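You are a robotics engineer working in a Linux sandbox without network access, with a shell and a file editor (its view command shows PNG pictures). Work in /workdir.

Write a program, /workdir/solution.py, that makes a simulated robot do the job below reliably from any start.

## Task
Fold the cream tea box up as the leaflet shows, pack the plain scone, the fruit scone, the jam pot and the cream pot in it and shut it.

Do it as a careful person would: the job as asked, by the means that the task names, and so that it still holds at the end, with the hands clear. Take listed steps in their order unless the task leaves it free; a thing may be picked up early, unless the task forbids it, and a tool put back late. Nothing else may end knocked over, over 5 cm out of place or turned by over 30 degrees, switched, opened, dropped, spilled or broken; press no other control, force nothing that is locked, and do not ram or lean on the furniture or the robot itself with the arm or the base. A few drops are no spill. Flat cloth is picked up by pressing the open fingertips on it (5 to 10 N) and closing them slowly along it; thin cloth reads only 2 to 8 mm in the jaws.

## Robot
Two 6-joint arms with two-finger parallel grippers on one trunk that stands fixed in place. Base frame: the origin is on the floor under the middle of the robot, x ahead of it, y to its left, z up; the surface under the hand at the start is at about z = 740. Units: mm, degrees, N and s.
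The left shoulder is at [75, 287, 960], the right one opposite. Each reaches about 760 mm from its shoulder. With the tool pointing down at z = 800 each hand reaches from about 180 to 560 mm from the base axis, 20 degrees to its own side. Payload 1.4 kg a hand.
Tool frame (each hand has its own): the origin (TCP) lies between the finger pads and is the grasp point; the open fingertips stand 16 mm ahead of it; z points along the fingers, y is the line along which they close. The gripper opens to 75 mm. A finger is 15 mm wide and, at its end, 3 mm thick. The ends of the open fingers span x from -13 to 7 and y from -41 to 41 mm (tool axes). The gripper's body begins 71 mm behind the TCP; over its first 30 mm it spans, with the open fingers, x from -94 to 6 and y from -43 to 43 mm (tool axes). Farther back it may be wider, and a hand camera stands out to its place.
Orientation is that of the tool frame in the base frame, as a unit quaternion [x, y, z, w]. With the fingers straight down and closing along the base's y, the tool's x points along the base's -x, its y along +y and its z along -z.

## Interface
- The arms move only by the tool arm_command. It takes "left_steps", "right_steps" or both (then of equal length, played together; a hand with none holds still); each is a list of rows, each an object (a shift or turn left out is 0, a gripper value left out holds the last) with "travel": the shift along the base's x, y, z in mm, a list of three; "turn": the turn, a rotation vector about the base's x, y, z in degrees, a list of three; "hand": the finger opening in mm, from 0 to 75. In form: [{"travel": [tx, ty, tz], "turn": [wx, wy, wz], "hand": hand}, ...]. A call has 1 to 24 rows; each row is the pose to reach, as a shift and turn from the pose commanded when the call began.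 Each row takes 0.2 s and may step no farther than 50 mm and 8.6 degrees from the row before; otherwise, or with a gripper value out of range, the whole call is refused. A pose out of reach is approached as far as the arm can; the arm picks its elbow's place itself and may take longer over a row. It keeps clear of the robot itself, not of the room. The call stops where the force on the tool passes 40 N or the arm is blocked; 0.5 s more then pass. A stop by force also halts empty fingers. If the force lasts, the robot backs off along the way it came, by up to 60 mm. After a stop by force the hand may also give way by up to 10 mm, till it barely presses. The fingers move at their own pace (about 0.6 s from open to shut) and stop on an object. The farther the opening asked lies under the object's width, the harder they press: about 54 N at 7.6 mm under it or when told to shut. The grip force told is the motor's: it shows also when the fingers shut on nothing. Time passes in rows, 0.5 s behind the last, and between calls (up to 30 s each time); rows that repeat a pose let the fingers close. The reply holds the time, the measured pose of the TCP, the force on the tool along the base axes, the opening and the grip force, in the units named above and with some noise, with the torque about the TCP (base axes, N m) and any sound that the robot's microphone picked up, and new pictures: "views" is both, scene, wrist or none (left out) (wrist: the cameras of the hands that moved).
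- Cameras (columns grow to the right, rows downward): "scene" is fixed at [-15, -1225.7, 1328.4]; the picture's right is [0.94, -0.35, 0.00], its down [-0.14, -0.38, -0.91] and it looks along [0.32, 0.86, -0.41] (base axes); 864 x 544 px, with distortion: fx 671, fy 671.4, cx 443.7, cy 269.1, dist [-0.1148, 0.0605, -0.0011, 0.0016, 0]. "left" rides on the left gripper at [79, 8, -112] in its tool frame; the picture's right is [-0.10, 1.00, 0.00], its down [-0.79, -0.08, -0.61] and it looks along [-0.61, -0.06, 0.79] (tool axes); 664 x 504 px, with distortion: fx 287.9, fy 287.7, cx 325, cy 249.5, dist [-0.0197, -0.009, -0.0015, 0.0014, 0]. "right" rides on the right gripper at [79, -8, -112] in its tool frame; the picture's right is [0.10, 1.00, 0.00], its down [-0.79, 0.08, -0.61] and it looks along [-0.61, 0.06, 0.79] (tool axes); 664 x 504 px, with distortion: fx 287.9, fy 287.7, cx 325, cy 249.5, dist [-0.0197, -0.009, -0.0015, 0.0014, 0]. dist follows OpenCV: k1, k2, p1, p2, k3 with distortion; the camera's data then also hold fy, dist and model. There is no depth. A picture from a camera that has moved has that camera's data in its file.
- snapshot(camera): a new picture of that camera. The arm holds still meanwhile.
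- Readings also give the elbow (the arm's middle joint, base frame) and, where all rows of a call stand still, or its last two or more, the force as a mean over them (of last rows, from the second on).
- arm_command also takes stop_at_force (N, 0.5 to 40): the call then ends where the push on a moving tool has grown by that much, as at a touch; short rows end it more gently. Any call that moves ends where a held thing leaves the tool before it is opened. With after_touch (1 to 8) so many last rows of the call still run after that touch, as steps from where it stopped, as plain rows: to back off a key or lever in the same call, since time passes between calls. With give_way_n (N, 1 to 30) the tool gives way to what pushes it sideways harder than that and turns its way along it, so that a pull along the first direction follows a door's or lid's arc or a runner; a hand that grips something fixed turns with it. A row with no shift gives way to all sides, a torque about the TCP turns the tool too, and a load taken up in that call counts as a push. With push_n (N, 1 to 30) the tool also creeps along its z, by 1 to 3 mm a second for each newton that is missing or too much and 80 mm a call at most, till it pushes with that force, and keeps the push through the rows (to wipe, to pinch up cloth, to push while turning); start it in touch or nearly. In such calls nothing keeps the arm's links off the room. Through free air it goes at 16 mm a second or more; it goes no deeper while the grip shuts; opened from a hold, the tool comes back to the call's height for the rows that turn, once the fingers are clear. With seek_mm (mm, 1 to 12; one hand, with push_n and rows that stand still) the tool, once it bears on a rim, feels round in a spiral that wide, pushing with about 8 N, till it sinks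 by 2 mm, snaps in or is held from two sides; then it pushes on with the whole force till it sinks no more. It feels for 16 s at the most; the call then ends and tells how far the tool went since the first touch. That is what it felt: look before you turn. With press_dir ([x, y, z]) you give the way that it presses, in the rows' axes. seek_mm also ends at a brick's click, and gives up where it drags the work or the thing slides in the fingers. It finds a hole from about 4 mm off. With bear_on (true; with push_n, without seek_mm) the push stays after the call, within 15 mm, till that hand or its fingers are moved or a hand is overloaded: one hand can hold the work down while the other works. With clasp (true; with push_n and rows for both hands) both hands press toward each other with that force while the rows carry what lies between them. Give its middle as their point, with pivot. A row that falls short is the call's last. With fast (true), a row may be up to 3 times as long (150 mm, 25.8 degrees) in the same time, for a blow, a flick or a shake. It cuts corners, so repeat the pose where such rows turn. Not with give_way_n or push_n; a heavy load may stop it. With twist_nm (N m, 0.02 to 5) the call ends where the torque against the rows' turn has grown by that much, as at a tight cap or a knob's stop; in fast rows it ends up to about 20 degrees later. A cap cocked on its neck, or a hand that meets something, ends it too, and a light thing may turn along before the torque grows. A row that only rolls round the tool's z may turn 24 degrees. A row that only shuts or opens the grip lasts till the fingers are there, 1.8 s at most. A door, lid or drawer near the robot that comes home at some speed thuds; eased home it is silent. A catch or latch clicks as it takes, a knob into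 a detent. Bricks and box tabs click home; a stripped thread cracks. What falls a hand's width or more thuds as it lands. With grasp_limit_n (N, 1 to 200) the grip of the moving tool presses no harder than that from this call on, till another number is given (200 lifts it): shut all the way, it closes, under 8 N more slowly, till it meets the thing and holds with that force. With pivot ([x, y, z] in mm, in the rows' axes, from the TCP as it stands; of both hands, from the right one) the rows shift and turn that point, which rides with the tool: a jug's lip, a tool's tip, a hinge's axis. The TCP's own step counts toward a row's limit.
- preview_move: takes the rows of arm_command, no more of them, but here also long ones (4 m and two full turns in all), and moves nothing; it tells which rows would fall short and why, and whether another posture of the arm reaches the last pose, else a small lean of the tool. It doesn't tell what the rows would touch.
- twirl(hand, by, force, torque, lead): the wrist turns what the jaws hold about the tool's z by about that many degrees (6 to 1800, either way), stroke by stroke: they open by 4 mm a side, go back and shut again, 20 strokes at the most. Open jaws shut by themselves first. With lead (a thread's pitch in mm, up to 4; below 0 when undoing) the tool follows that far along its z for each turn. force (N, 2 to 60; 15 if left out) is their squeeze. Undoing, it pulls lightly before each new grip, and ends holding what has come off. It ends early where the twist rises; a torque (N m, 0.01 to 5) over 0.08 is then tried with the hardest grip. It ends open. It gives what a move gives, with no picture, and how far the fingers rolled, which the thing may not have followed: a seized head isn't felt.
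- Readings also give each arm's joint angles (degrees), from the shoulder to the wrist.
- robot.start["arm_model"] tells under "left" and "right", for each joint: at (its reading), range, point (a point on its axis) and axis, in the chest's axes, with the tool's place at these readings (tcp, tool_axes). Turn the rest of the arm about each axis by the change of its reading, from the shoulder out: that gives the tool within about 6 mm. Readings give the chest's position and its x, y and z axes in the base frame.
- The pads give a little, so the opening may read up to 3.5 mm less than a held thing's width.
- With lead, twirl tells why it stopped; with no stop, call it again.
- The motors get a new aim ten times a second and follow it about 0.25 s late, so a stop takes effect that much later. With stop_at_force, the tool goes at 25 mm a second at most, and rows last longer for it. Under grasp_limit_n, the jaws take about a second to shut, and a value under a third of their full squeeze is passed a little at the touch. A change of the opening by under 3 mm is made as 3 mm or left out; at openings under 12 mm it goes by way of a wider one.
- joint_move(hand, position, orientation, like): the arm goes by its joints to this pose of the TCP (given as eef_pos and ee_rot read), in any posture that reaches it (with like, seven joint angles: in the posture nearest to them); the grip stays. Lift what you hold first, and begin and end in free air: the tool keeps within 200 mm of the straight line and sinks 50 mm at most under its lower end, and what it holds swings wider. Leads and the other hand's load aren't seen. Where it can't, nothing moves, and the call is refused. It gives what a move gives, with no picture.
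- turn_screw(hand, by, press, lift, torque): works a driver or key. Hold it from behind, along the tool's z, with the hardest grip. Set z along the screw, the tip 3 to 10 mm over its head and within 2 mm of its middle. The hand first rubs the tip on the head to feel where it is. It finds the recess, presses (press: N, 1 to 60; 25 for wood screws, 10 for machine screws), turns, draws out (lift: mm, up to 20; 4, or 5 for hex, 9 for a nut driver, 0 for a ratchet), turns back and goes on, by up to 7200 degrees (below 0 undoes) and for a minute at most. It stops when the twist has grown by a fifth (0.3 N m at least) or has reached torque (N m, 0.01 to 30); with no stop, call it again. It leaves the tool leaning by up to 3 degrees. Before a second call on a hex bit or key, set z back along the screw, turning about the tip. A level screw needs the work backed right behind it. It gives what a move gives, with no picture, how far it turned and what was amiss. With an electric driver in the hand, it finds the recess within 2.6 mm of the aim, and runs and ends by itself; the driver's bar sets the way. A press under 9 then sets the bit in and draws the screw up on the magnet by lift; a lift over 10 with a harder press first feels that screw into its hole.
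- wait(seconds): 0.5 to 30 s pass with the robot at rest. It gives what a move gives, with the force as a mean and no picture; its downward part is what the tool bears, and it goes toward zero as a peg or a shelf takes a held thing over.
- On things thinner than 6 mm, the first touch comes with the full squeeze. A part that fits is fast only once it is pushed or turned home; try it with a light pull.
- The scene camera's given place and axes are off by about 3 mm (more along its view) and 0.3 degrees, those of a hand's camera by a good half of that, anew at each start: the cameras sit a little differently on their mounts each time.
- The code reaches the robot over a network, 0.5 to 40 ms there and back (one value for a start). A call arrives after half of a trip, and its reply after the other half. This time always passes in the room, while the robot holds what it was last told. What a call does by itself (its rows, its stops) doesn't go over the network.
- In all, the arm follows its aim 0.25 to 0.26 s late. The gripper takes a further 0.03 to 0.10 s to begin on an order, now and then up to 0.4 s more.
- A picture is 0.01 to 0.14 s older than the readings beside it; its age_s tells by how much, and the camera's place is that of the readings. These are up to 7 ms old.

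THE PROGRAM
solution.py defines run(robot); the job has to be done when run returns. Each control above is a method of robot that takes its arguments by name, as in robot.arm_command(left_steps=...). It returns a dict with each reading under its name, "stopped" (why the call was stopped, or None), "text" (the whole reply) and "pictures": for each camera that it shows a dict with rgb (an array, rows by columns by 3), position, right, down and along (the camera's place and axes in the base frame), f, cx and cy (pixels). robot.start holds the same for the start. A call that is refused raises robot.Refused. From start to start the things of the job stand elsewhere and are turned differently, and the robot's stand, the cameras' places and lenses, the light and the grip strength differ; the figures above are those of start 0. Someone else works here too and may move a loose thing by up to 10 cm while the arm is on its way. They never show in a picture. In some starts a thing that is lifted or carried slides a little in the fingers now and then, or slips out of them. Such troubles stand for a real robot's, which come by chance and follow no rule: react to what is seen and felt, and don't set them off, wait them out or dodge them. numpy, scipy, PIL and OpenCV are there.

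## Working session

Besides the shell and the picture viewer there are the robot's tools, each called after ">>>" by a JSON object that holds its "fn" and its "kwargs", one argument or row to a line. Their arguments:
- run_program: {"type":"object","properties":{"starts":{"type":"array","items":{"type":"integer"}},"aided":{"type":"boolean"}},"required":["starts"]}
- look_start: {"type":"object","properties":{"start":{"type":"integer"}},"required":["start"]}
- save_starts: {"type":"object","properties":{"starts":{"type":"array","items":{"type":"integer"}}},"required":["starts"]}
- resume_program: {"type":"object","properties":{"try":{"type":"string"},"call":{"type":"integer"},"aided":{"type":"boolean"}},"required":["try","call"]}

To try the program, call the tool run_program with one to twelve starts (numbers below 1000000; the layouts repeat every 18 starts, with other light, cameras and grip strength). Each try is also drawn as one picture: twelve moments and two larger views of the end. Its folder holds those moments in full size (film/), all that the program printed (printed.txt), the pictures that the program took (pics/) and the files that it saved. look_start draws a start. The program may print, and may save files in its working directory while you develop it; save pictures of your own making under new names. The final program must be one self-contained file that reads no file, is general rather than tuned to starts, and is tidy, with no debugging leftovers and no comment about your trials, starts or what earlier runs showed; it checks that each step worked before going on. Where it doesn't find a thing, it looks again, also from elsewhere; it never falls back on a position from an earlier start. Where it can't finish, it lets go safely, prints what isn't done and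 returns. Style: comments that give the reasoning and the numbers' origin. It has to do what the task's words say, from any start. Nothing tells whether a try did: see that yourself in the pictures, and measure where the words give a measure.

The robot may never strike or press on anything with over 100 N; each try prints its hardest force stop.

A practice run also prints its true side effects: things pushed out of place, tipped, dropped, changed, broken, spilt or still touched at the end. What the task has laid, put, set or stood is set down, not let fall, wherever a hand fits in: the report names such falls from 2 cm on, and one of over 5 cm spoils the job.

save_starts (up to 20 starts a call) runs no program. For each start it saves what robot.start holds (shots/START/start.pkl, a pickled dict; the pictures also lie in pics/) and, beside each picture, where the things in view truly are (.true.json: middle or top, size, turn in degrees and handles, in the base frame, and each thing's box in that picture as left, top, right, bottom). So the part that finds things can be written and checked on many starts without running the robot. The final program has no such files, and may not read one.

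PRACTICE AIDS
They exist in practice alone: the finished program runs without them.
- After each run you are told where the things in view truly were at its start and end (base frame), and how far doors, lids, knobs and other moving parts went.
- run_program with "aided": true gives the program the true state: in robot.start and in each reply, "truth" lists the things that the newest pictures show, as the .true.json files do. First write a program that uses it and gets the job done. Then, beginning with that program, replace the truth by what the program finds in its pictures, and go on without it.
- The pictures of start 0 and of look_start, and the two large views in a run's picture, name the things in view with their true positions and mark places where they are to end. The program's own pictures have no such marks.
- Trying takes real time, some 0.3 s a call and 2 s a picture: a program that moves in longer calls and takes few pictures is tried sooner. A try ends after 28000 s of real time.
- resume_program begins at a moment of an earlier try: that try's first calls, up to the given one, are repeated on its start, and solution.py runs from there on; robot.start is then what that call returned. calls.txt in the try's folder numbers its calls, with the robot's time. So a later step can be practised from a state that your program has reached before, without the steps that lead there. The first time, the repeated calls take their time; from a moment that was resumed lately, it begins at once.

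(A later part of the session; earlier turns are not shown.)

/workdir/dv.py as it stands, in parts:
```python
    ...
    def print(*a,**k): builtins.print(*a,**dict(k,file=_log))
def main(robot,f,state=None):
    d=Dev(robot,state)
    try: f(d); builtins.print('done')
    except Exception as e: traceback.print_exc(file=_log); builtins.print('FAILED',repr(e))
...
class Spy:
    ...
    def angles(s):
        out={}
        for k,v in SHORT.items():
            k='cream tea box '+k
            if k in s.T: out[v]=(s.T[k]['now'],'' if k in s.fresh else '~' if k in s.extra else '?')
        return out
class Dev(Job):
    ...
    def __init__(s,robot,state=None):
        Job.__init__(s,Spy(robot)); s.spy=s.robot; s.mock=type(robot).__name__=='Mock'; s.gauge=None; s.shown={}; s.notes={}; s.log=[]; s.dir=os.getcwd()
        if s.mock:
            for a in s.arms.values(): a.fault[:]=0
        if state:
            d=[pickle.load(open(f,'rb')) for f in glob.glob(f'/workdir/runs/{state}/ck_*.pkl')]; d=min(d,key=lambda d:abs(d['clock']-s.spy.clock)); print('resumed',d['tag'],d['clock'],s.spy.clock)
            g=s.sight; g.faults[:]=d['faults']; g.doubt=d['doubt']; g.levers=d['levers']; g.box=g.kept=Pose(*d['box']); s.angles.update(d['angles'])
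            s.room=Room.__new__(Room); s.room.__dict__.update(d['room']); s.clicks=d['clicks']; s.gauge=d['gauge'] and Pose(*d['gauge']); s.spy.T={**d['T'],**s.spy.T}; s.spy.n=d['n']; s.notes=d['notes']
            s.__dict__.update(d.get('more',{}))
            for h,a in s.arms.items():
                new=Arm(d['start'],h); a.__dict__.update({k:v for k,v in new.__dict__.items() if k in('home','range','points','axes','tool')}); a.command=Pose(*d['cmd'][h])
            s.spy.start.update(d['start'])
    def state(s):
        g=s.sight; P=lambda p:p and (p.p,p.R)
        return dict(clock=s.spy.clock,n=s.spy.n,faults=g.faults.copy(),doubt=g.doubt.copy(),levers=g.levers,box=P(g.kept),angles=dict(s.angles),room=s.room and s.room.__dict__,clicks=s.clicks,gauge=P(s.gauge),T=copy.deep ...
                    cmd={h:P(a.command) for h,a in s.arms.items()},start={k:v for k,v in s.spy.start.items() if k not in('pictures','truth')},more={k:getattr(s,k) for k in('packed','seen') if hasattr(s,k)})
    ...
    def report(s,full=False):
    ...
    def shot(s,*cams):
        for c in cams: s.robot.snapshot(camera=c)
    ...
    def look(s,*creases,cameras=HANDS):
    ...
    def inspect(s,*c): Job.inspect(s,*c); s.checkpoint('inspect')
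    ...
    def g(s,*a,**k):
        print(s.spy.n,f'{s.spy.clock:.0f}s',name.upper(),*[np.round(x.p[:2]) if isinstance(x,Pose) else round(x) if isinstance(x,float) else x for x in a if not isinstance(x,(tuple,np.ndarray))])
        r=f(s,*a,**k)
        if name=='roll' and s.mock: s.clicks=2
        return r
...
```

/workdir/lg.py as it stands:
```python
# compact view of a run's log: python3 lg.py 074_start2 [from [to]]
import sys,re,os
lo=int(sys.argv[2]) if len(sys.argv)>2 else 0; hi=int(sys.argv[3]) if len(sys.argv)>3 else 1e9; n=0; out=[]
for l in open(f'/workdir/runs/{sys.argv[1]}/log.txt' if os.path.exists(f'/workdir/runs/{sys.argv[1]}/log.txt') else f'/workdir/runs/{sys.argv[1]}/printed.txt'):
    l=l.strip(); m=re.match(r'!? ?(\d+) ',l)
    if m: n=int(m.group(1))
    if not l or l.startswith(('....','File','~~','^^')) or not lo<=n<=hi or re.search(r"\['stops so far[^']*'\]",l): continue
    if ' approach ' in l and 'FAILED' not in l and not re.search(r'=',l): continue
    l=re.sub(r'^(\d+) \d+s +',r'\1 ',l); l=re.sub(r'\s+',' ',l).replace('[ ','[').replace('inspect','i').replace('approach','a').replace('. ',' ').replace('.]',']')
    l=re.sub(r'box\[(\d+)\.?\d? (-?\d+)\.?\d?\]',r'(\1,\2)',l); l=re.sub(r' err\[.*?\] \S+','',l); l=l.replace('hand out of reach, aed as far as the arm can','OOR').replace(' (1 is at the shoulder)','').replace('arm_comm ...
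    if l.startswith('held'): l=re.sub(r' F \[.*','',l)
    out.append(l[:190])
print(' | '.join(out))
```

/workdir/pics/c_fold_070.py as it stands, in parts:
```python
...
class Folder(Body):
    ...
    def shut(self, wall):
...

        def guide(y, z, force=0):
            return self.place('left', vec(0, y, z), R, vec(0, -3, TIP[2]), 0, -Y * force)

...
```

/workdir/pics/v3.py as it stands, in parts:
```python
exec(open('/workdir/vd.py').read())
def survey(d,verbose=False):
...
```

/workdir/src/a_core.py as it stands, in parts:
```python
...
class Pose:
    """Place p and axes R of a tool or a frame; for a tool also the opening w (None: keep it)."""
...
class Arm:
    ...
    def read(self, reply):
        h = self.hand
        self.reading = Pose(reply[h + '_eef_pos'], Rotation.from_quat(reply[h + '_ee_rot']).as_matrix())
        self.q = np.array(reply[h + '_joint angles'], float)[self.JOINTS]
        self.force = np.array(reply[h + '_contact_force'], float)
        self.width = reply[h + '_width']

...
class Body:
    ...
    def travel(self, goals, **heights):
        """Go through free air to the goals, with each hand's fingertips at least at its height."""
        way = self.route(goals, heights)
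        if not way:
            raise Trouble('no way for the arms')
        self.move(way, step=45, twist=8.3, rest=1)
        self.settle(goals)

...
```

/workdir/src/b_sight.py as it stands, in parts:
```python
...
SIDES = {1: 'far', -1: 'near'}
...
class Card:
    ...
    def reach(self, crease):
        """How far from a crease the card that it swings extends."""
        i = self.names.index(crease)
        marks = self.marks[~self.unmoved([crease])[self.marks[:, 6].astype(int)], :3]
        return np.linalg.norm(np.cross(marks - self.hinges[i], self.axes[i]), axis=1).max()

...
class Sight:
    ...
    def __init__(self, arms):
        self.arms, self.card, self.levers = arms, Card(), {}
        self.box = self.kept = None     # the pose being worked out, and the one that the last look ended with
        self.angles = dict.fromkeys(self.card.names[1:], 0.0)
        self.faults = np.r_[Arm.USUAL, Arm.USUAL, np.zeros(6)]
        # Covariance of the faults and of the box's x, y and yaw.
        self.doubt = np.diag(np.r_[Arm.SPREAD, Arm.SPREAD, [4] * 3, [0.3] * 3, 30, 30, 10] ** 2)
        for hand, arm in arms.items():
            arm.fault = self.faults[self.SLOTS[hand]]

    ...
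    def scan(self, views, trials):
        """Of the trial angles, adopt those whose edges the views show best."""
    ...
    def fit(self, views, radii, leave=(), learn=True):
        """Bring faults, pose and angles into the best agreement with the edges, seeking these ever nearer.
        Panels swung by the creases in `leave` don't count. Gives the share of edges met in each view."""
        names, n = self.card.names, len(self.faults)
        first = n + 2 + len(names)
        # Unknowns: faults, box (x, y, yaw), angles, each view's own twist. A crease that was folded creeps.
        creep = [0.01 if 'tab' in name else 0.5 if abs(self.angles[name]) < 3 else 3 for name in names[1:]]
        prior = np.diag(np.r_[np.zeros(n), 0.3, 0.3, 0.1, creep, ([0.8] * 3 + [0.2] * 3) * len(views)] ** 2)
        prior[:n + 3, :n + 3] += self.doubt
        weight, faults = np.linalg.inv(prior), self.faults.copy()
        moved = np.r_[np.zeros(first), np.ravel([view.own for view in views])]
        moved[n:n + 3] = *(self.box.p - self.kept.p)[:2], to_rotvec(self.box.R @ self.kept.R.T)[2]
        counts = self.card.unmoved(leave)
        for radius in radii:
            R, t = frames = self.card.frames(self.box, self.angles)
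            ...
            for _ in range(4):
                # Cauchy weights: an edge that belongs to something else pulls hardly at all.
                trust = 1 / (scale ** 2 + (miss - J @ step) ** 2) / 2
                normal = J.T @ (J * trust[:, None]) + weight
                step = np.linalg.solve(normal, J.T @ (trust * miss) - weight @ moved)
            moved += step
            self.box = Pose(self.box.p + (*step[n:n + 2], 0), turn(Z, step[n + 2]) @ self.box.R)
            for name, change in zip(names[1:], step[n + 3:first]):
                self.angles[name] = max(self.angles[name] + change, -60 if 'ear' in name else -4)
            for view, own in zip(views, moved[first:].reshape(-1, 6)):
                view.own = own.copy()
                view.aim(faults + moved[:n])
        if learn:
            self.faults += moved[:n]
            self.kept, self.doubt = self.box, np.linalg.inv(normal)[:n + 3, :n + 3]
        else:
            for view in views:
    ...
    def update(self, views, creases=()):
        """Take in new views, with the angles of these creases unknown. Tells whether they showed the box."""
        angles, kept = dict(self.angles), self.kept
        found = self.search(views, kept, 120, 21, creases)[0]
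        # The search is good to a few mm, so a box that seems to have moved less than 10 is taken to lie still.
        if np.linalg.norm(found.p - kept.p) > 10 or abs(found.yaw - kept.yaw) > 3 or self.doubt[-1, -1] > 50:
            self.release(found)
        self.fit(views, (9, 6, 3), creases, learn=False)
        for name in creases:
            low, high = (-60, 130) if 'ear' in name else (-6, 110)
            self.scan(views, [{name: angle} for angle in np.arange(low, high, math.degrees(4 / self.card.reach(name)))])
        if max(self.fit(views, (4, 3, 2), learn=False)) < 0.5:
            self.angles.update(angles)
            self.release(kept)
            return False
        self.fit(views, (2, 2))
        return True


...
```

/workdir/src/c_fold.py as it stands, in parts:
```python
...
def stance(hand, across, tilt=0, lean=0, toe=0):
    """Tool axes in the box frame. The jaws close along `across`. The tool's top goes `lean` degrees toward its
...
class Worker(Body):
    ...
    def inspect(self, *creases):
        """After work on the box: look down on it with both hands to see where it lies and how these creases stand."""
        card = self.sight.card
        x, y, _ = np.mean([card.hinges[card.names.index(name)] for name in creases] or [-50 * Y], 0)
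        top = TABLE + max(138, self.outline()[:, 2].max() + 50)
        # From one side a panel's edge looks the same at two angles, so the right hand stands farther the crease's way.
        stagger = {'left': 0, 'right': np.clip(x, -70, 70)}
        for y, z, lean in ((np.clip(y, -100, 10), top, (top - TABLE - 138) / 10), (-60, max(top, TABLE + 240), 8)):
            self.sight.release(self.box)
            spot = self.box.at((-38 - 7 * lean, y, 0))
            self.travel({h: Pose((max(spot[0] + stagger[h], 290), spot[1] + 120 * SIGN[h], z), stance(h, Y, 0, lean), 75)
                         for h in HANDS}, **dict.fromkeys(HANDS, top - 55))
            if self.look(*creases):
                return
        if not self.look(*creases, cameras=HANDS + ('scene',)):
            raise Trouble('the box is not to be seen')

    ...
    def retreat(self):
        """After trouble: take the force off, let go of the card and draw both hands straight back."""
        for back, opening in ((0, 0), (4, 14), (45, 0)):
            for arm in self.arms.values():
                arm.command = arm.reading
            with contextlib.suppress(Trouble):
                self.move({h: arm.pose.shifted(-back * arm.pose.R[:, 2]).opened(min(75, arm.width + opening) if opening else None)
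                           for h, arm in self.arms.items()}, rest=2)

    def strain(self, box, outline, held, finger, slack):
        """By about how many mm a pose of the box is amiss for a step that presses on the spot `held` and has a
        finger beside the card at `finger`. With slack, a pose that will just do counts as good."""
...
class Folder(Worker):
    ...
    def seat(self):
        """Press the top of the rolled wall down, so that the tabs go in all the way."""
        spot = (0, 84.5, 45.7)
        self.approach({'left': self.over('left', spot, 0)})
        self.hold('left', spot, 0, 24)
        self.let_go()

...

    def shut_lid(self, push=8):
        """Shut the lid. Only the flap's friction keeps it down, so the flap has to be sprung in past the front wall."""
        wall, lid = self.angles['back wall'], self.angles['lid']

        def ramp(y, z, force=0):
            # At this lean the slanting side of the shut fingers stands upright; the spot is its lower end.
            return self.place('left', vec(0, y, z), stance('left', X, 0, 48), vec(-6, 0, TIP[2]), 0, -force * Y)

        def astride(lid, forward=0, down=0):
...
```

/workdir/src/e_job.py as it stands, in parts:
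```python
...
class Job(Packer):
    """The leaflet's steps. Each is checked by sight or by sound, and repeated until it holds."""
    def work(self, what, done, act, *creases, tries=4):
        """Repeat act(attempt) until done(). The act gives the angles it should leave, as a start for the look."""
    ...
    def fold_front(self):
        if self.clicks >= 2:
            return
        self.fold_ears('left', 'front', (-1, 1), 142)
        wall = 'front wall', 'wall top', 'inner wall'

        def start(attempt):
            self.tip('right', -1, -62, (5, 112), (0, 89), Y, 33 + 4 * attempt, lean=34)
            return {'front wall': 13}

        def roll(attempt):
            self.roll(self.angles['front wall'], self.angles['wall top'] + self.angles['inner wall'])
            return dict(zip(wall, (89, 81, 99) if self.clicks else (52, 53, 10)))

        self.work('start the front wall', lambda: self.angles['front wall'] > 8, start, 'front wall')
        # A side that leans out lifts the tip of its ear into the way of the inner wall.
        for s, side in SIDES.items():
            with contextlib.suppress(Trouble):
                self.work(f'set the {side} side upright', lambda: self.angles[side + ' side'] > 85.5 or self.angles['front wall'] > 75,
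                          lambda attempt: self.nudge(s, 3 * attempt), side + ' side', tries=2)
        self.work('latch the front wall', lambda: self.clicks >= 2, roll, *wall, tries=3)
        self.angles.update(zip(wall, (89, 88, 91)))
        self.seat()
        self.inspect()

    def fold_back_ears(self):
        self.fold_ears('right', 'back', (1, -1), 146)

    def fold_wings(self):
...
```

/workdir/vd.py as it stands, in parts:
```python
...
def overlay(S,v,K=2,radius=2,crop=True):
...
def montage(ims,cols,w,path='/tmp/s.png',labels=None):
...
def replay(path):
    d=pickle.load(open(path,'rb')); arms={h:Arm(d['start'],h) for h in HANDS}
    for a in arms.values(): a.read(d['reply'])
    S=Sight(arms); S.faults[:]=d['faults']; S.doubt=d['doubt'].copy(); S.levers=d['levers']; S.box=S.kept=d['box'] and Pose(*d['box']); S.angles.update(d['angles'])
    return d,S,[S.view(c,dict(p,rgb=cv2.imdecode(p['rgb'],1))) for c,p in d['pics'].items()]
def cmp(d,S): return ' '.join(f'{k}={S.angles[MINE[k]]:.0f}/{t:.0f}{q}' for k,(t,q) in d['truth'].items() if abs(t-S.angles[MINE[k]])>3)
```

View /workdir/runs/080_start12/film.png

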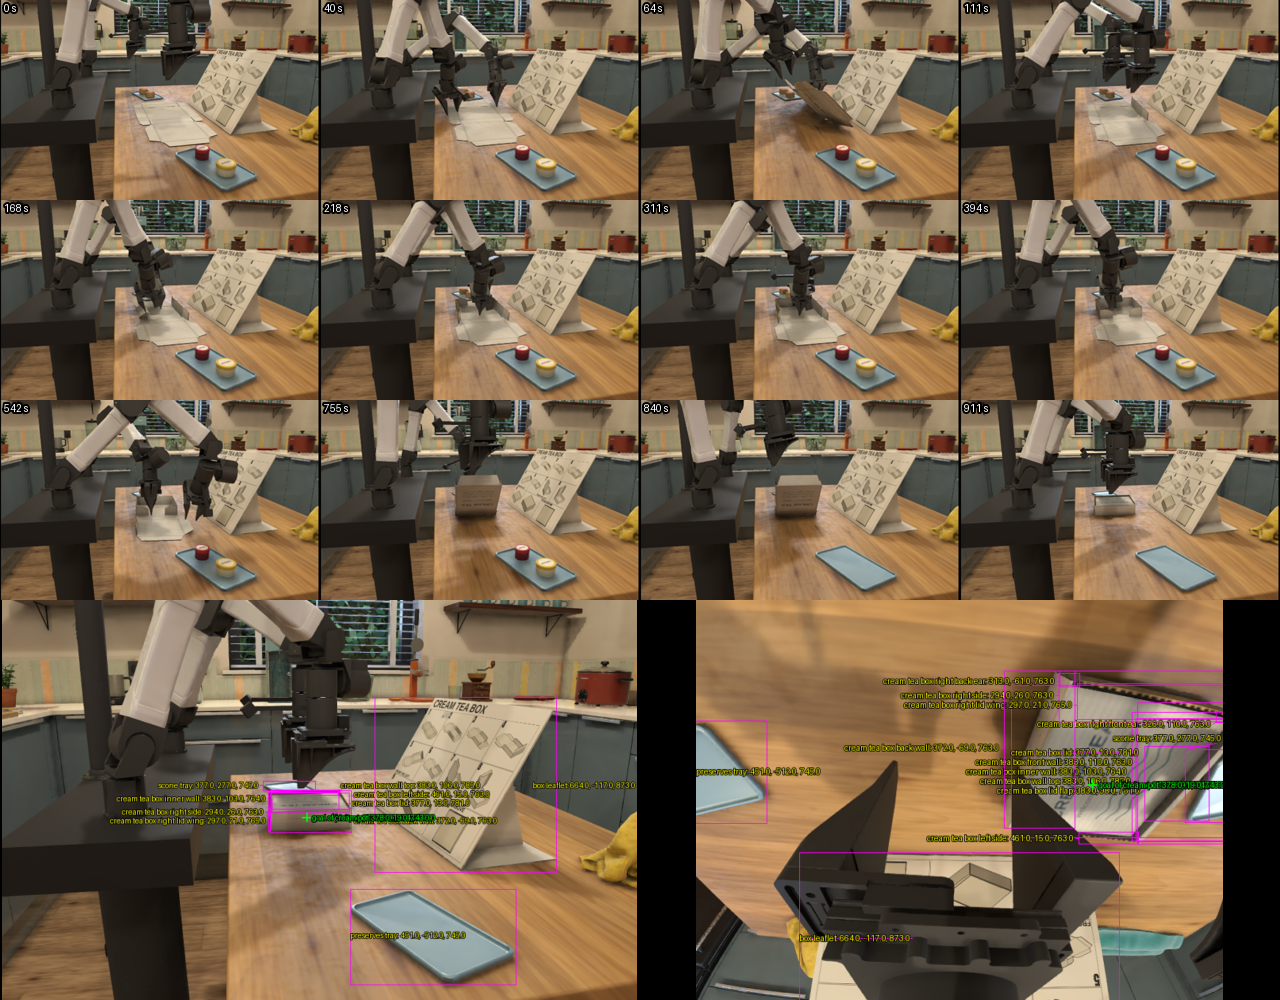

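```bash
cd /workdir; cat vd.py; python3 lg.py 074_start12; ls runs/074_start12 | grep look | tr '\n' ' '
```

```text
# offline helpers for the vision code
import sys,pickle,json,time,glob,os
for f in ('a_core','b_sight'): exec(compile(open(f'/workdir/src/{f}.py').read(),f'/workdir/src/{f}.py','exec'))
from PIL import Image
np.set_printoptions(suppress=True,linewidth=220,precision=2)
def start(n): return pickle.load(open(f'/workdir/shots/{n}/start.pkl','rb'))
def things(n): return {t['name']:t for c in('scene','left','right') for t in json.load(open(f'/workdir/shots/{n}/pics/000_{c}.true.json'))['things']}
def overlay(S,v,K=2,radius=2,crop=True):
    im=cv2.resize(np.clip(v.rgb,0,255).astype(np.uint8),None,fx=K,fy=K,interpolation=cv2.INTER_CUBIC)
    m=cv2.resize(np.isnan(v.white).astype(np.uint8),None,fx=K,fy=K,interpolation=cv2.INTER_NEAREST)>0; im[m]=im[m]*0.7+(0,0,50)
    _,_,uv,out=S.card.edges(S.card.frames(S.box,S.angles),v)
    if not len(uv): return im
    off,cl=v.steps(uv,out,radius)
    for q,o,c in zip(uv,off,cl): cv2.circle(im,tuple(((q+.5)*K*16-8).astype(int)),20,(0,0,255) if c!=c else (0,200,0) if c>.3 and abs(o)<1.2 else (255,0,0),-1,cv2.LINE_AA,4)
    if crop:
        a=np.maximum(uv.min(0)-25,0).astype(int)*K; b=(uv.max(0)+25).astype(int)*K; im=im[a[1]:b[1],a[0]:b[0]]
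    return im
def montage(ims,cols,w,path='/tmp/s.png',labels=None):
    ims=[cv2.resize(i,None,fx=min(w/i.shape[1],w*.76/i.shape[0]),fy=min(w/i.shape[1],w*.76/i.shape[0]),interpolation=cv2.INTER_AREA) for i in ims]
    rows=[]
    for r in range(0,len(ims),cols):
        h=max(i.shape[0] for i in ims[r:r+cols]); row=np.zeros((h,w*cols,3),np.uint8)
        for k,i in enumerate(ims[r:r+cols]):
            row[:i.shape[0],k*w:k*w+i.shape[1]]=i
            if labels: cv2.putText(row,str(labels[r+k]),(k*w+3,14),0,.5,(0,255,255),1)
        rows.append(row)
    Image.fromarray(np.vstack(rows)).save(path)
SHORT={'right side':'RS','left side':'LS','right front ear':'RFE','left front ear':'LFE','right back ear':'RBE','left back ear':'LBE','front wall':'FW','wall top':'WT','inner wall':'IW','back wall':'BW','lid':'LID','lid flap':'FL','right lid wing':'RW','left lid wing':'LW'}
MINE={v:k.replace('right','near').replace('left','far').replace('lid ','') for k,v in SHORT.items()}
def replay(path):
    d=pickle.load(open(path,'rb')); arms={h:Arm(d['start'],h) for h in HANDS}
    for a in arms.values(): a.read(d['reply'])
    S=Sight(arms); S.faults[:]=d['faults']; S.doubt=d['doubt'].copy(); S.levers=d['levers']; S.box=S.kept=d['box'] and Pose(*d['box']); S.angles.update(d['angles'])
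    return d,S,[S.view(c,dict(p,rgb=cv2.imdecode(p['rgb'],1))) for c,p in d['pics'].items()]
def cmp(d,S): return ' '.join(f'{k}={S.angles[MINE[k]]:.0f}/{t:.0f}{q}' for k,(t,q) in d['truth'].items() if abs(t-S.angles[MINE[k]])>3)
12 survey (435,-38) 2.2 edge 222 [-1.3 -0.8 3.4] [-2.1 -1.7 2.2] | 12 PEEL | 12 SLIDE [396 -28] | 23 i [87 86] (402,-28) 1.3 | floor -1.4 | held | held LS=45 BW=12 | 49 i [87 88] (403,-29) 1.0 LS=15/17? LFE=3/1 LBE=3/0 LW=3/1 | 49 SWEEP left 43 15 146 4 | 53 a [91 67] (403,-30) 0.8 LW=0/1? | held LS=147 LFE=-28 LBE=-28 | 65 i [89 89] (403,-30) 1.2 LS=88/87 LFE=-13/-13 LBE=-12/-13 | 65 TIP left 1 45 46 | held RS=46 BW=16 | 84 i [90 90] (403,-30) 1.1 RS=19/18 | 84 SWEEP right 43 19 150 4 | 88 a [92 62] (403,-30) 0.9 RS=16/18 | held RS=148 RFE=-33 RBE=-32 | 100 i [79 76] (404,-31) 1.5 RS=88/88 RFE=-17/-15 RBE=-16/-15 LW=4/1? | 100 EARS left [-1, 1] 142 | held RFE=141 | held RFE=83 LFE=149 | 120 i [70 67] (403,-31) 1.5 LS=84/83? RFE=84/83 LFE=90/88 | 120 TIP right -1 -62 33 | held FW=33 | 139 i [69 65] box[402.1 -30 ] 1.3 FW=11/11 | 139 NUDGE 1 0 | 153 i [71 82] (402,-30) 1.4 LS=88/87? | 153 ROLL 11 2 | ! 165 ['stopped in row 3 (left hand): the held thing left the tool; the commanded pose is now the measured one'] | ! 184 ['heard: click, click'] | 199 i [64 65] (402,-28) 1.4 RFE=86/90 FW=90/89 WT=83/80 IW=106/99 | 199 SEAT | 203 a [87 65] box[402.3 -29 ] 1.3 WT=89/80 IW=91/99 | OVERRIDE WT | 211 i [62 68] (401,-29) 1.3 WT=80/89 IW=91/90 | 211 EARS right [1, -1] 146 | 215 a [90 40] (403,-28) 1.4 WT=82/89 | held LBE=156 WT=89 | held RBE=152 LBE=93 WT=89 | 231 i [67 71] (402,-29) 1.2 RFE=85/90 RBE=89/90 LBE=92/93? WT=82/89 | 231 TIP left 1 15 43 | 235 a [77 51] (403,-29) 1.2 LS=90/89 RBE=92/90 WT=82/89 | held WT=89 BW=53~ RW=38 | 250 i [72 77] (405,-30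) 1.1 RFE=84/90 RBE=89/90 WT=83/89 RW=11/14 | 250 SWEEP right 34 11 144 | 254 a [87 63] (405,-31) 0.9 RW=16/14 | held RW=145 | 266 i [69 72] (403,-34) 3.4 RFE=83/90 WT=83/89 RW=61/86 | OVERRIDE RW | 266 TIP left -1 15 43 | 266 SLIDE [396 26] | 270 a [75 73] (402,-34) 3.4 RFE=85/90 WT=84/89 RW=84/86 | 277 i [66 60] (397,14) 1.3 RFE=84/90 | 281 a [88 76] (396,13) 1.4 RFE=84/90 FW=87/89 RW=87/86? | ! 286 ['left OOR: row 18 (row 18: joint 4 at its end; short by 5.0 mm and 1.0 degrees)'] | fold the far wing: the left hand could not get there | ! 289 ['left OOR: row 1 (row 1: joint 4 at its end; short by 10.0 mm and 0.0 degrees)'] | 295 i [61 89] (394,8) -0.9 RFE=84/90 FW=90/89 LW=13/9 | 295 SWEEP right 34 13 144 | 299 a [81 49] (395,7) -1.0 RW=83/86 LW=10/9 | held LW=26 | 311 i [60 84] (401,5) -5.3 RFE=82/90 WT=87/89 RW=86/86 LW=23/18 | 311 SWEEP right 34 23 144 | 315 a [83 49] (401,3) -5.5 RW=83/86 LW=19/18 | held LW=150 | 327 i [59 87] (403,2) -7.3 RFE=81/90 RW=87/86? LW=88/90 | 327 TIP left -1 -30 38 | 327 SLIDE [396 26] | 331 a [89 77] (403,2) -7.3 RFE=85/90 | 338 i [63 62] (397,22) -3.0 RFE=84/90 | 342 a [89 59] (396,21) -3.1 RFE=84/90 RBE=93/90 | held BW=-26 LID=-8 FL=46 | 357 i [44 53] (396,19) -3.5 RFE=84/90 RBE=100/90 LBE=96/92? WT=91/89 BW=1/7~ FL=17/18 | OVERRIDE RBE | 357 SWEEP right 34 17 94 | 361 a [59 81] (396,18) -3.6 LS=94/90 RBE=88/90 BW=1/-6 LID=-3/2 | held BW=-6 LID=5 FL=96 | 373 i [58 58] box[396.3 19 ] -3.4 LS=88/90? RFE=84/90 FW=87/89 BW=1/2~ LID=-2/4 FL=55/55 | 373 LIFT_LID | 377 a [50 72] (396,19) -3.5 RFE=84/90 LID=-2/4 | held BW=56~ | 392 i FAILED [39 21] (396,19) -3.5 RFE=84/90 BW=20/20~ LID=0/-1 | 396 i [69 72] (396,16) -3.9 LS=91/90? RFE=84/90 LBE=92/92? | 396 RAISE_WALL | 400 a FAILED [27 2] (396,16) -3.9 RFE=84/90 | held BW=90~ LID=17 | 412 i [71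 74] (395,15) -4.0 RFE=84/90 BW=45/43~ LID=3/5
look_0004.pkl look_0008.pkl look_0012.pkl look_0016.pkl look_0023.pkl look_0027.pkl look_0049.pkl look_0053.pkl look_0065.pkl look_0069.pkl look_0084.pkl look_0088.pkl look_0100.pkl look_0104.pkl look_0120.pkl look_0124.pkl look_0139.pkl look_0143.pkl look_0153.pkl look_0157.pkl look_0199.pkl look_0203.pkl look_0211.pkl look_0215.pkl look_0231.pkl look_0235.pkl look_0250.pkl look_0254.pkl look_0266.pkl look_0270.pkl look_0277.pkl look_0281.pkl look_0295.pkl look_0299.pkl look_0311.pkl look_0315.pkl look_0327.pkl look_0331.pkl look_0338.pkl look_0342.pkl look_0357.pkl look_0361.pkl look_0373.pkl look_0377.pkl look_0392.pkl look_0396.pkl look_0400.pkl look_0412.pkl 
```

```bash
cd /workdir; python3 lg.py 080_start12 500; ls runs/080_start12 runs/080_start12/pics | tr '\n' ' '
```

```text
500 bear z 224 w 46.8 [4 4 -11] tilt 1 | 501 bear z 80 w 46.8 [4 2 -12] tilt 1 | 504 carry FAILED [14 6] (395,16) -3.8 WT=95/89 | 505 bear z 79 w 46.8 [4 2 -11] tilt 1 | 510 see cream [366 -13 743] 0.93 | 514 i [69 74] (395,15) -3.8 WT=95/89 LW=91/89 | 514 SHUT_LID | 516 mv L[0.1 115.2 70.7] F[-2.6 -0.7 0.5] w0.0 R[-0.6 -307.3 212.6] F[-0.9 0.1 -0.6] w0.0 BW=42.6~ LID=5.3 FL=55.3 RW=86.0? LW=89.4? tb[-1 4.7] | 518 a [76 83] (396,17) -3.7 WT=96/89 | 519 mv L[-0.2 113 70.9] F[-2.2 -0.2 0 ] w0.0 R[-1.8 -294.6 134.7] F[-0.2 -0.2 0.1] w0.0 BW=42.6~ LID=5.3 FL=55.3 RW=86.0? LW=89.4? tb[-1.5 2.8] | 520 mv L[1.5 94.3 29.8] F[-0.2 1.7 1.2] w0.0 R[-1.1 -249.1 102.9] F[0.5 -0.5 -0.4] w0.0 BW=41.7~ LID=5.1 FL=55.3 RW=86.0 LW=89.4 tb[-1.4 1.8] | 521 mv L[1.3 94.3 29.7] F[0.6 -0.5 0.4] w0.0 R[-1.6 -52.5 150.8] F[-2 -3.1 0.1] w74.9 BW=89.7~ LID=29.1 FL=55.3 RW=86.0 LW=89.4 tb[-1.4 1.8] | 522 mv L[1.2 94.2 29.7] F[0.5 1.1 1.7] w0.0 R[-0.5 -68.6 59.7] F[-1.3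 1.5 2.3] w74.9 BW=90.6 LID=57.7 FL=55.1 RW=86.0? LW=89.4? tb[-1.3 0.8] | 523 mv L[1.1 109.8 54.5] F[2.4 1.3 -2.1] w0.0 R[-0.7 -68.5 59.7] F[-1.4 -0.1 2.9] w74.9 BW=90.6 LID=57.7 FL=55.1 RW=86.0? LW=89.4? tb[-1.3 0.8] | 524 mv L[1.1 109.8 54.4] F[0.9 -0.7 -0.3] w0.0 R[-1.1 -63.3 45.8] F[-0.1 -0.2 2.4] w74.9 BW=90.6 LID=70.9 FL=55.1 RW=86.0? LW=89.4? tb[-1.3 0.8] | 525 mv L[0.1 68.4 59.3] F[-2.1 8.5 0.2] w0.0 R[-1.6 -55.6 49.5] F[-3.2 -7.4 6 ] w74.5 BW=89.4 LID=67.9 FL=120.0 RW=86.0? LW=89.4? tb[-1.9 8.8] | 526 mv L[-1.2 80.5 50.3] F[-0.3 8.9 -5 ] w0.0 R[-3.4 -47.6 41.5] F[1.4 -12 19.2] w74.9 BW=90.9 LID=70.1 FL=113.9 RW=86.0? LW=89.4? tb[-2.3 13.8] | 527 mv L[1.1 108.7 58.8] F[1.4 0.6 -0.1] w0.0 R[-1.1 -61 24 ] F[2.7 3.7 4.6] w74.9 BW=87.2 LID=95.1 FL=84.5 RW=86.0? LW=89.4? tb[-2.8 7.7] | 528 mv L[1 108.7 58.8] F[1.3 -0 -0.1] w0.0 R[-3.9 -61.2 20.2] F[-0.7 -0 19.5] w74.9 BW=87.2 LID=95.1 FL=84.5 RW=86.0? LW=89.4? tb[-2.8 6.7] | held WT=88 BW=87 LID=95 FL=84 | 530 mv L[0.9 108.7 58.8] F[0.5 0.4 0.2] w0.0 R[-1 -65.3 72.8] F[0 -0.3 -1 ] w74.9 BW=87.2 LID=95.0 FL=84.5 RW=86.0? LW=89.4? tb[-2.8 7.7] | 534 i [54 62] (393,23) -3.1 RS=93/90 LS=98/90? LBE=93/89? WT=97/88 BW=87/87 LID=96/95 FL=88/84 | held WT=88 | 536 end BW=87.2 LID=95.0 FL=84.5 RW=87.5 LW=89.4? tb[0.3 2.2]
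runs/080_start12: calls.txt ck_0514.pkl ck_0534.pkl film film.png log.txt look_0417.pkl look_0421.pkl look_0423.pkl look_0430.pkl look_0436.pkl look_0439.pkl look_0443.pkl look_0445.pkl look_0452.pkl look_0458.pkl look_0463.pkl look_0467.pkl look_0469.pkl look_0479.pkl look_0485.pkl look_0488.pkl look_0492.pkl look_0494.pkl look_0504.pkl look_0510.pkl look_0514.pkl look_0518.pkl look_0534.pkl pics printed.txt solution.py  runs/080_start12/pics: 460_right.json 460_right.png 465_left.json 465_left.png 469_left.json 469_left.png 471_left.json 471_left.png 477_left.json 477_left.png 478_right.json 478_right.png 484_left.json 484_left.png 487_left.json 487_left.png 492_left.json 492_left.png 494_left.json 494_left.png 500_left.json 500_left.png 501_right.json 501_right.png 507_left.json 507_left.png 512_right.json 512_right.png 516_right.json 516_right.png 518_right.json 518_right.png 528_left.json 528_left.png 529_right.json 529_right.png 535_right.json 535_right.png 538_right.json 538_right.png 542_right.json 542_right.png 544_right.json 544_right.png 553_left.json 553_left.png 554_right.json 554_right.png 560_right.json 560_right.png 564_left.json 564_left.png 565_right.json 565_right.png 568_left.json 568_left.png 569_right.json 569_right.png 585_left.json 585_left.png 586_right.json 586_right.png 588_scene.json 588_scene.png 
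```

```bash
cd /workdir; cat > /tmp/v1.py <<'E'
exec(open('/workdir/vd.py').read())
ims=[];lab=[]
for f in ('074_start12/look_0266','074_start12/look_0392','080_start12/look_0534'):
    d,S,V=replay(f'/workdir/runs/{f}.pkl'); t=time.time(); ok=S.update(V,d['creases']); print(f,ok,cmp(d,S),time.time()-t)
    ims+=[overlay(S,v,crop=False) for v in V]; lab+=[f]*2
montage(ims,2,640,labels=lab)
E
python3 /tmp/v1.py
```

```text
074_start12/look_0266 True RFE=83/90 WT=83/89 RW=61/86 0.3966827392578125
074_start12/look_0392 False RFE=84/90 WT=92/89 1.6713736057281494
080_start12/look_0534 True RS=93/90 LS=98/90? RFE=86/90 LBE=93/89? WT=97/88 FL=88/84 0.27491044998168945
```

View /tmp/s.png

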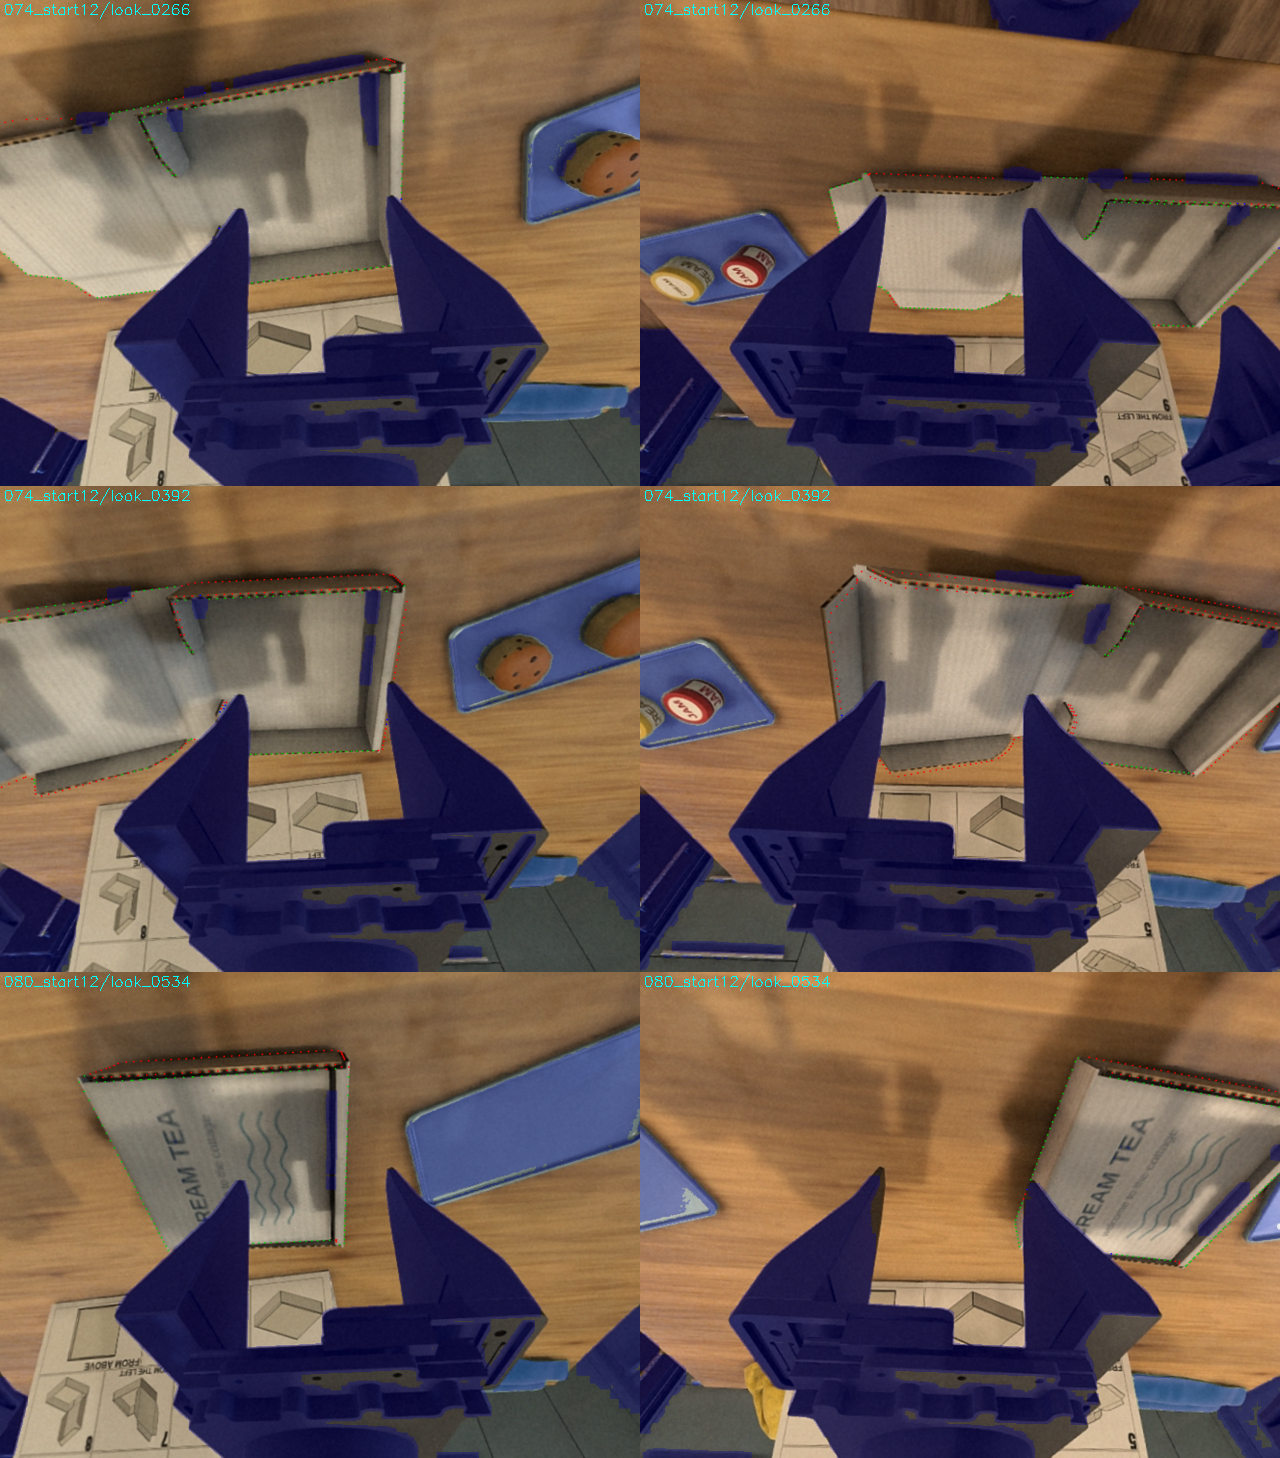

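```bash
cd /workdir; python3 - <<'E'
import re
def sub(f,a,b,n=1):
    s=open(f).read(); assert s.count(a)>=1,(f,a); open(f,'w').write(s.replace(a,b) if n==0 else s.replace(a,b,n))
b='src/b_sight.py'
sub(b,"""        self.angles = dict.fromkeys(self.card.names[1:], 0.0)
""","""        self.angles = dict.fromkeys(self.card.names[1:], 0.0)
        self.locked = {'far tab', 'near tab'}   # creases that cannot move
""")
sub(b,"creep = [0.01 if 'tab' in name else","creep = [0.01 if name in self.locked else")
sub(b,"""        for name in creases:
            low, high = (-60, 130) if 'ear' in name else (-6, 110)
            self.scan(views, [{name: angle} for angle in np.arange(low, high, math.degrees(4 / self.card.reach(name)))])
""","""        for name in creases:
            low, high = (-60, 130) if ' ear' in name else (-6, 110)
            step = math.degrees(4 / self.card.reach(name))
            if name == 'lid':
                # The back wall bears the greater moment, so the lid's own crease is never folded much farther.
                self.scan(views, [{'back wall': wall, name: angle}
                                  for wall in range(0, 95, 8) for angle in np.arange(low, wall + 12, 1.5 * step)])
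            else:
                self.scan(views, [{name: angle} for angle in np.arange(low, high, step)])
""")
sub(b,"-60 if 'ear' in name else -4)","-60 if ' ear' in name else -4)")
c='src/c_fold.py'
sub(c,"""            self.travel({h: Pose((max(spot[0] + stagger[h], 290), spot[1] + 120 * SIGN[h], z), stance(h, Y, 0, lean), 75)
                         for h in HANDS}, **dict.fromkeys(HANDS, top - 55))
            if self.look(*creases):
                return
""","""            with contextlib.suppress(Trouble):
                self.travel({h: Pose((max(spot[0] + stagger[h], 290), spot[1] + 120 * SIGN[h], z), stance(h, Y, 0, lean), 75)
                             for h in HANDS}, **dict.fromkeys(HANDS, top - 55))
                if self.look(*creases):
                    return
""")
sub(c,"def ramp(y, z, force=0):","def guide(y, z, force=0):")
s=open(c).read(); i=s.index('def shut_lid'); open(c,'w').write(s[:i]+s[i:].replace("ramp(","guide("))
e='src/e_job.py'
sub(e,"""        self.angles.update(zip(wall, (89, 88, 91)))
        self.seat()
""","""        self.seat()
        # The latched wall holds itself, the front ears and the sides square.
        square = dict(zip(wall, (89, 88, 91)), **{side + part: 90 for side in SIDES.values() for part in (' side', ' front ear')})
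        self.angles.update(square)
        self.sight.locked.update(square)
""")
open(e,'a').write('''
    def shut(self):
        def act(attempt):
            self.shut_lid()
            return {'back wall': 88, 'lid': 94, 'flap': 85}

        self.inspect('back wall', 'lid')
        self.work('shut the lid', lambda: self.angles['back wall'] > 80 and self.angles['lid'] > 86, act, 'back wall', 'lid')


def run(robot):
    job = Job(robot)
    steps = [('find the blank', job.survey), ('raise the sides', job.fold_sides), ('roll the front wall', job.fold_front),
             ('turn the back ears in', job.fold_back_ears), ('fold the wings', job.fold_wings),
             ('fold the flap', job.fold_flap), ('raise the back wall', job.fold_back),
             ('pack the food', job.pack), ('shut the lid', job.shut)]
    for i, (_, step) in enumerate(steps):
        try:
            step()
        except (Trouble, robot.Refused) as trouble:
            print(f'Stopped: {trouble}. Not done:', ', '.join(what for what, _ in steps[i:]))
            job.retreat()
            return
    print('The box is folded, packed and shut.')
''')
d='dv.py'
sub(d,"g.levers=d['levers'];","g.levers=d['levers']; g.locked=set(d.get('locked',g.locked));")
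sub(d,"levers=g.levers,","levers=g.levers,locked=set(g.locked),")
open(d,'a').write('''
STEPS=('survey','fold_sides','fold_front','fold_back_ears','fold_wings','fold_flap','fold_back','pack','shut')
def whole(d,first='survey',last='shut'):
    for n in STEPS[STEPS.index(first):STEPS.index(last)+1]: getattr(d,n)()
    d.shot('scene'); print('END',d.report(True))
''')
sub('vd.py',"S.levers=d['levers'];","S.levers=d['levers']; S.locked=set(d.get('locked',S.locked));")
E
grep -n "'ear' in\|' ear' in" src/*.py
cat > solution.py <<'E'
def run(robot):
    exec(open('/workdir/dv.py').read(),globals())
    def f(d):
        d.trust=9; whole(d)
    main(robot,f)
E
```

```text
src/b_sight.py:374:                self.angles[name] = max(self.angles[name] + change, -60 if ' ear' in name else -4)
src/b_sight.py:395:            low, high = (-60, 130) if ' ear' in name else (-6, 110)
```

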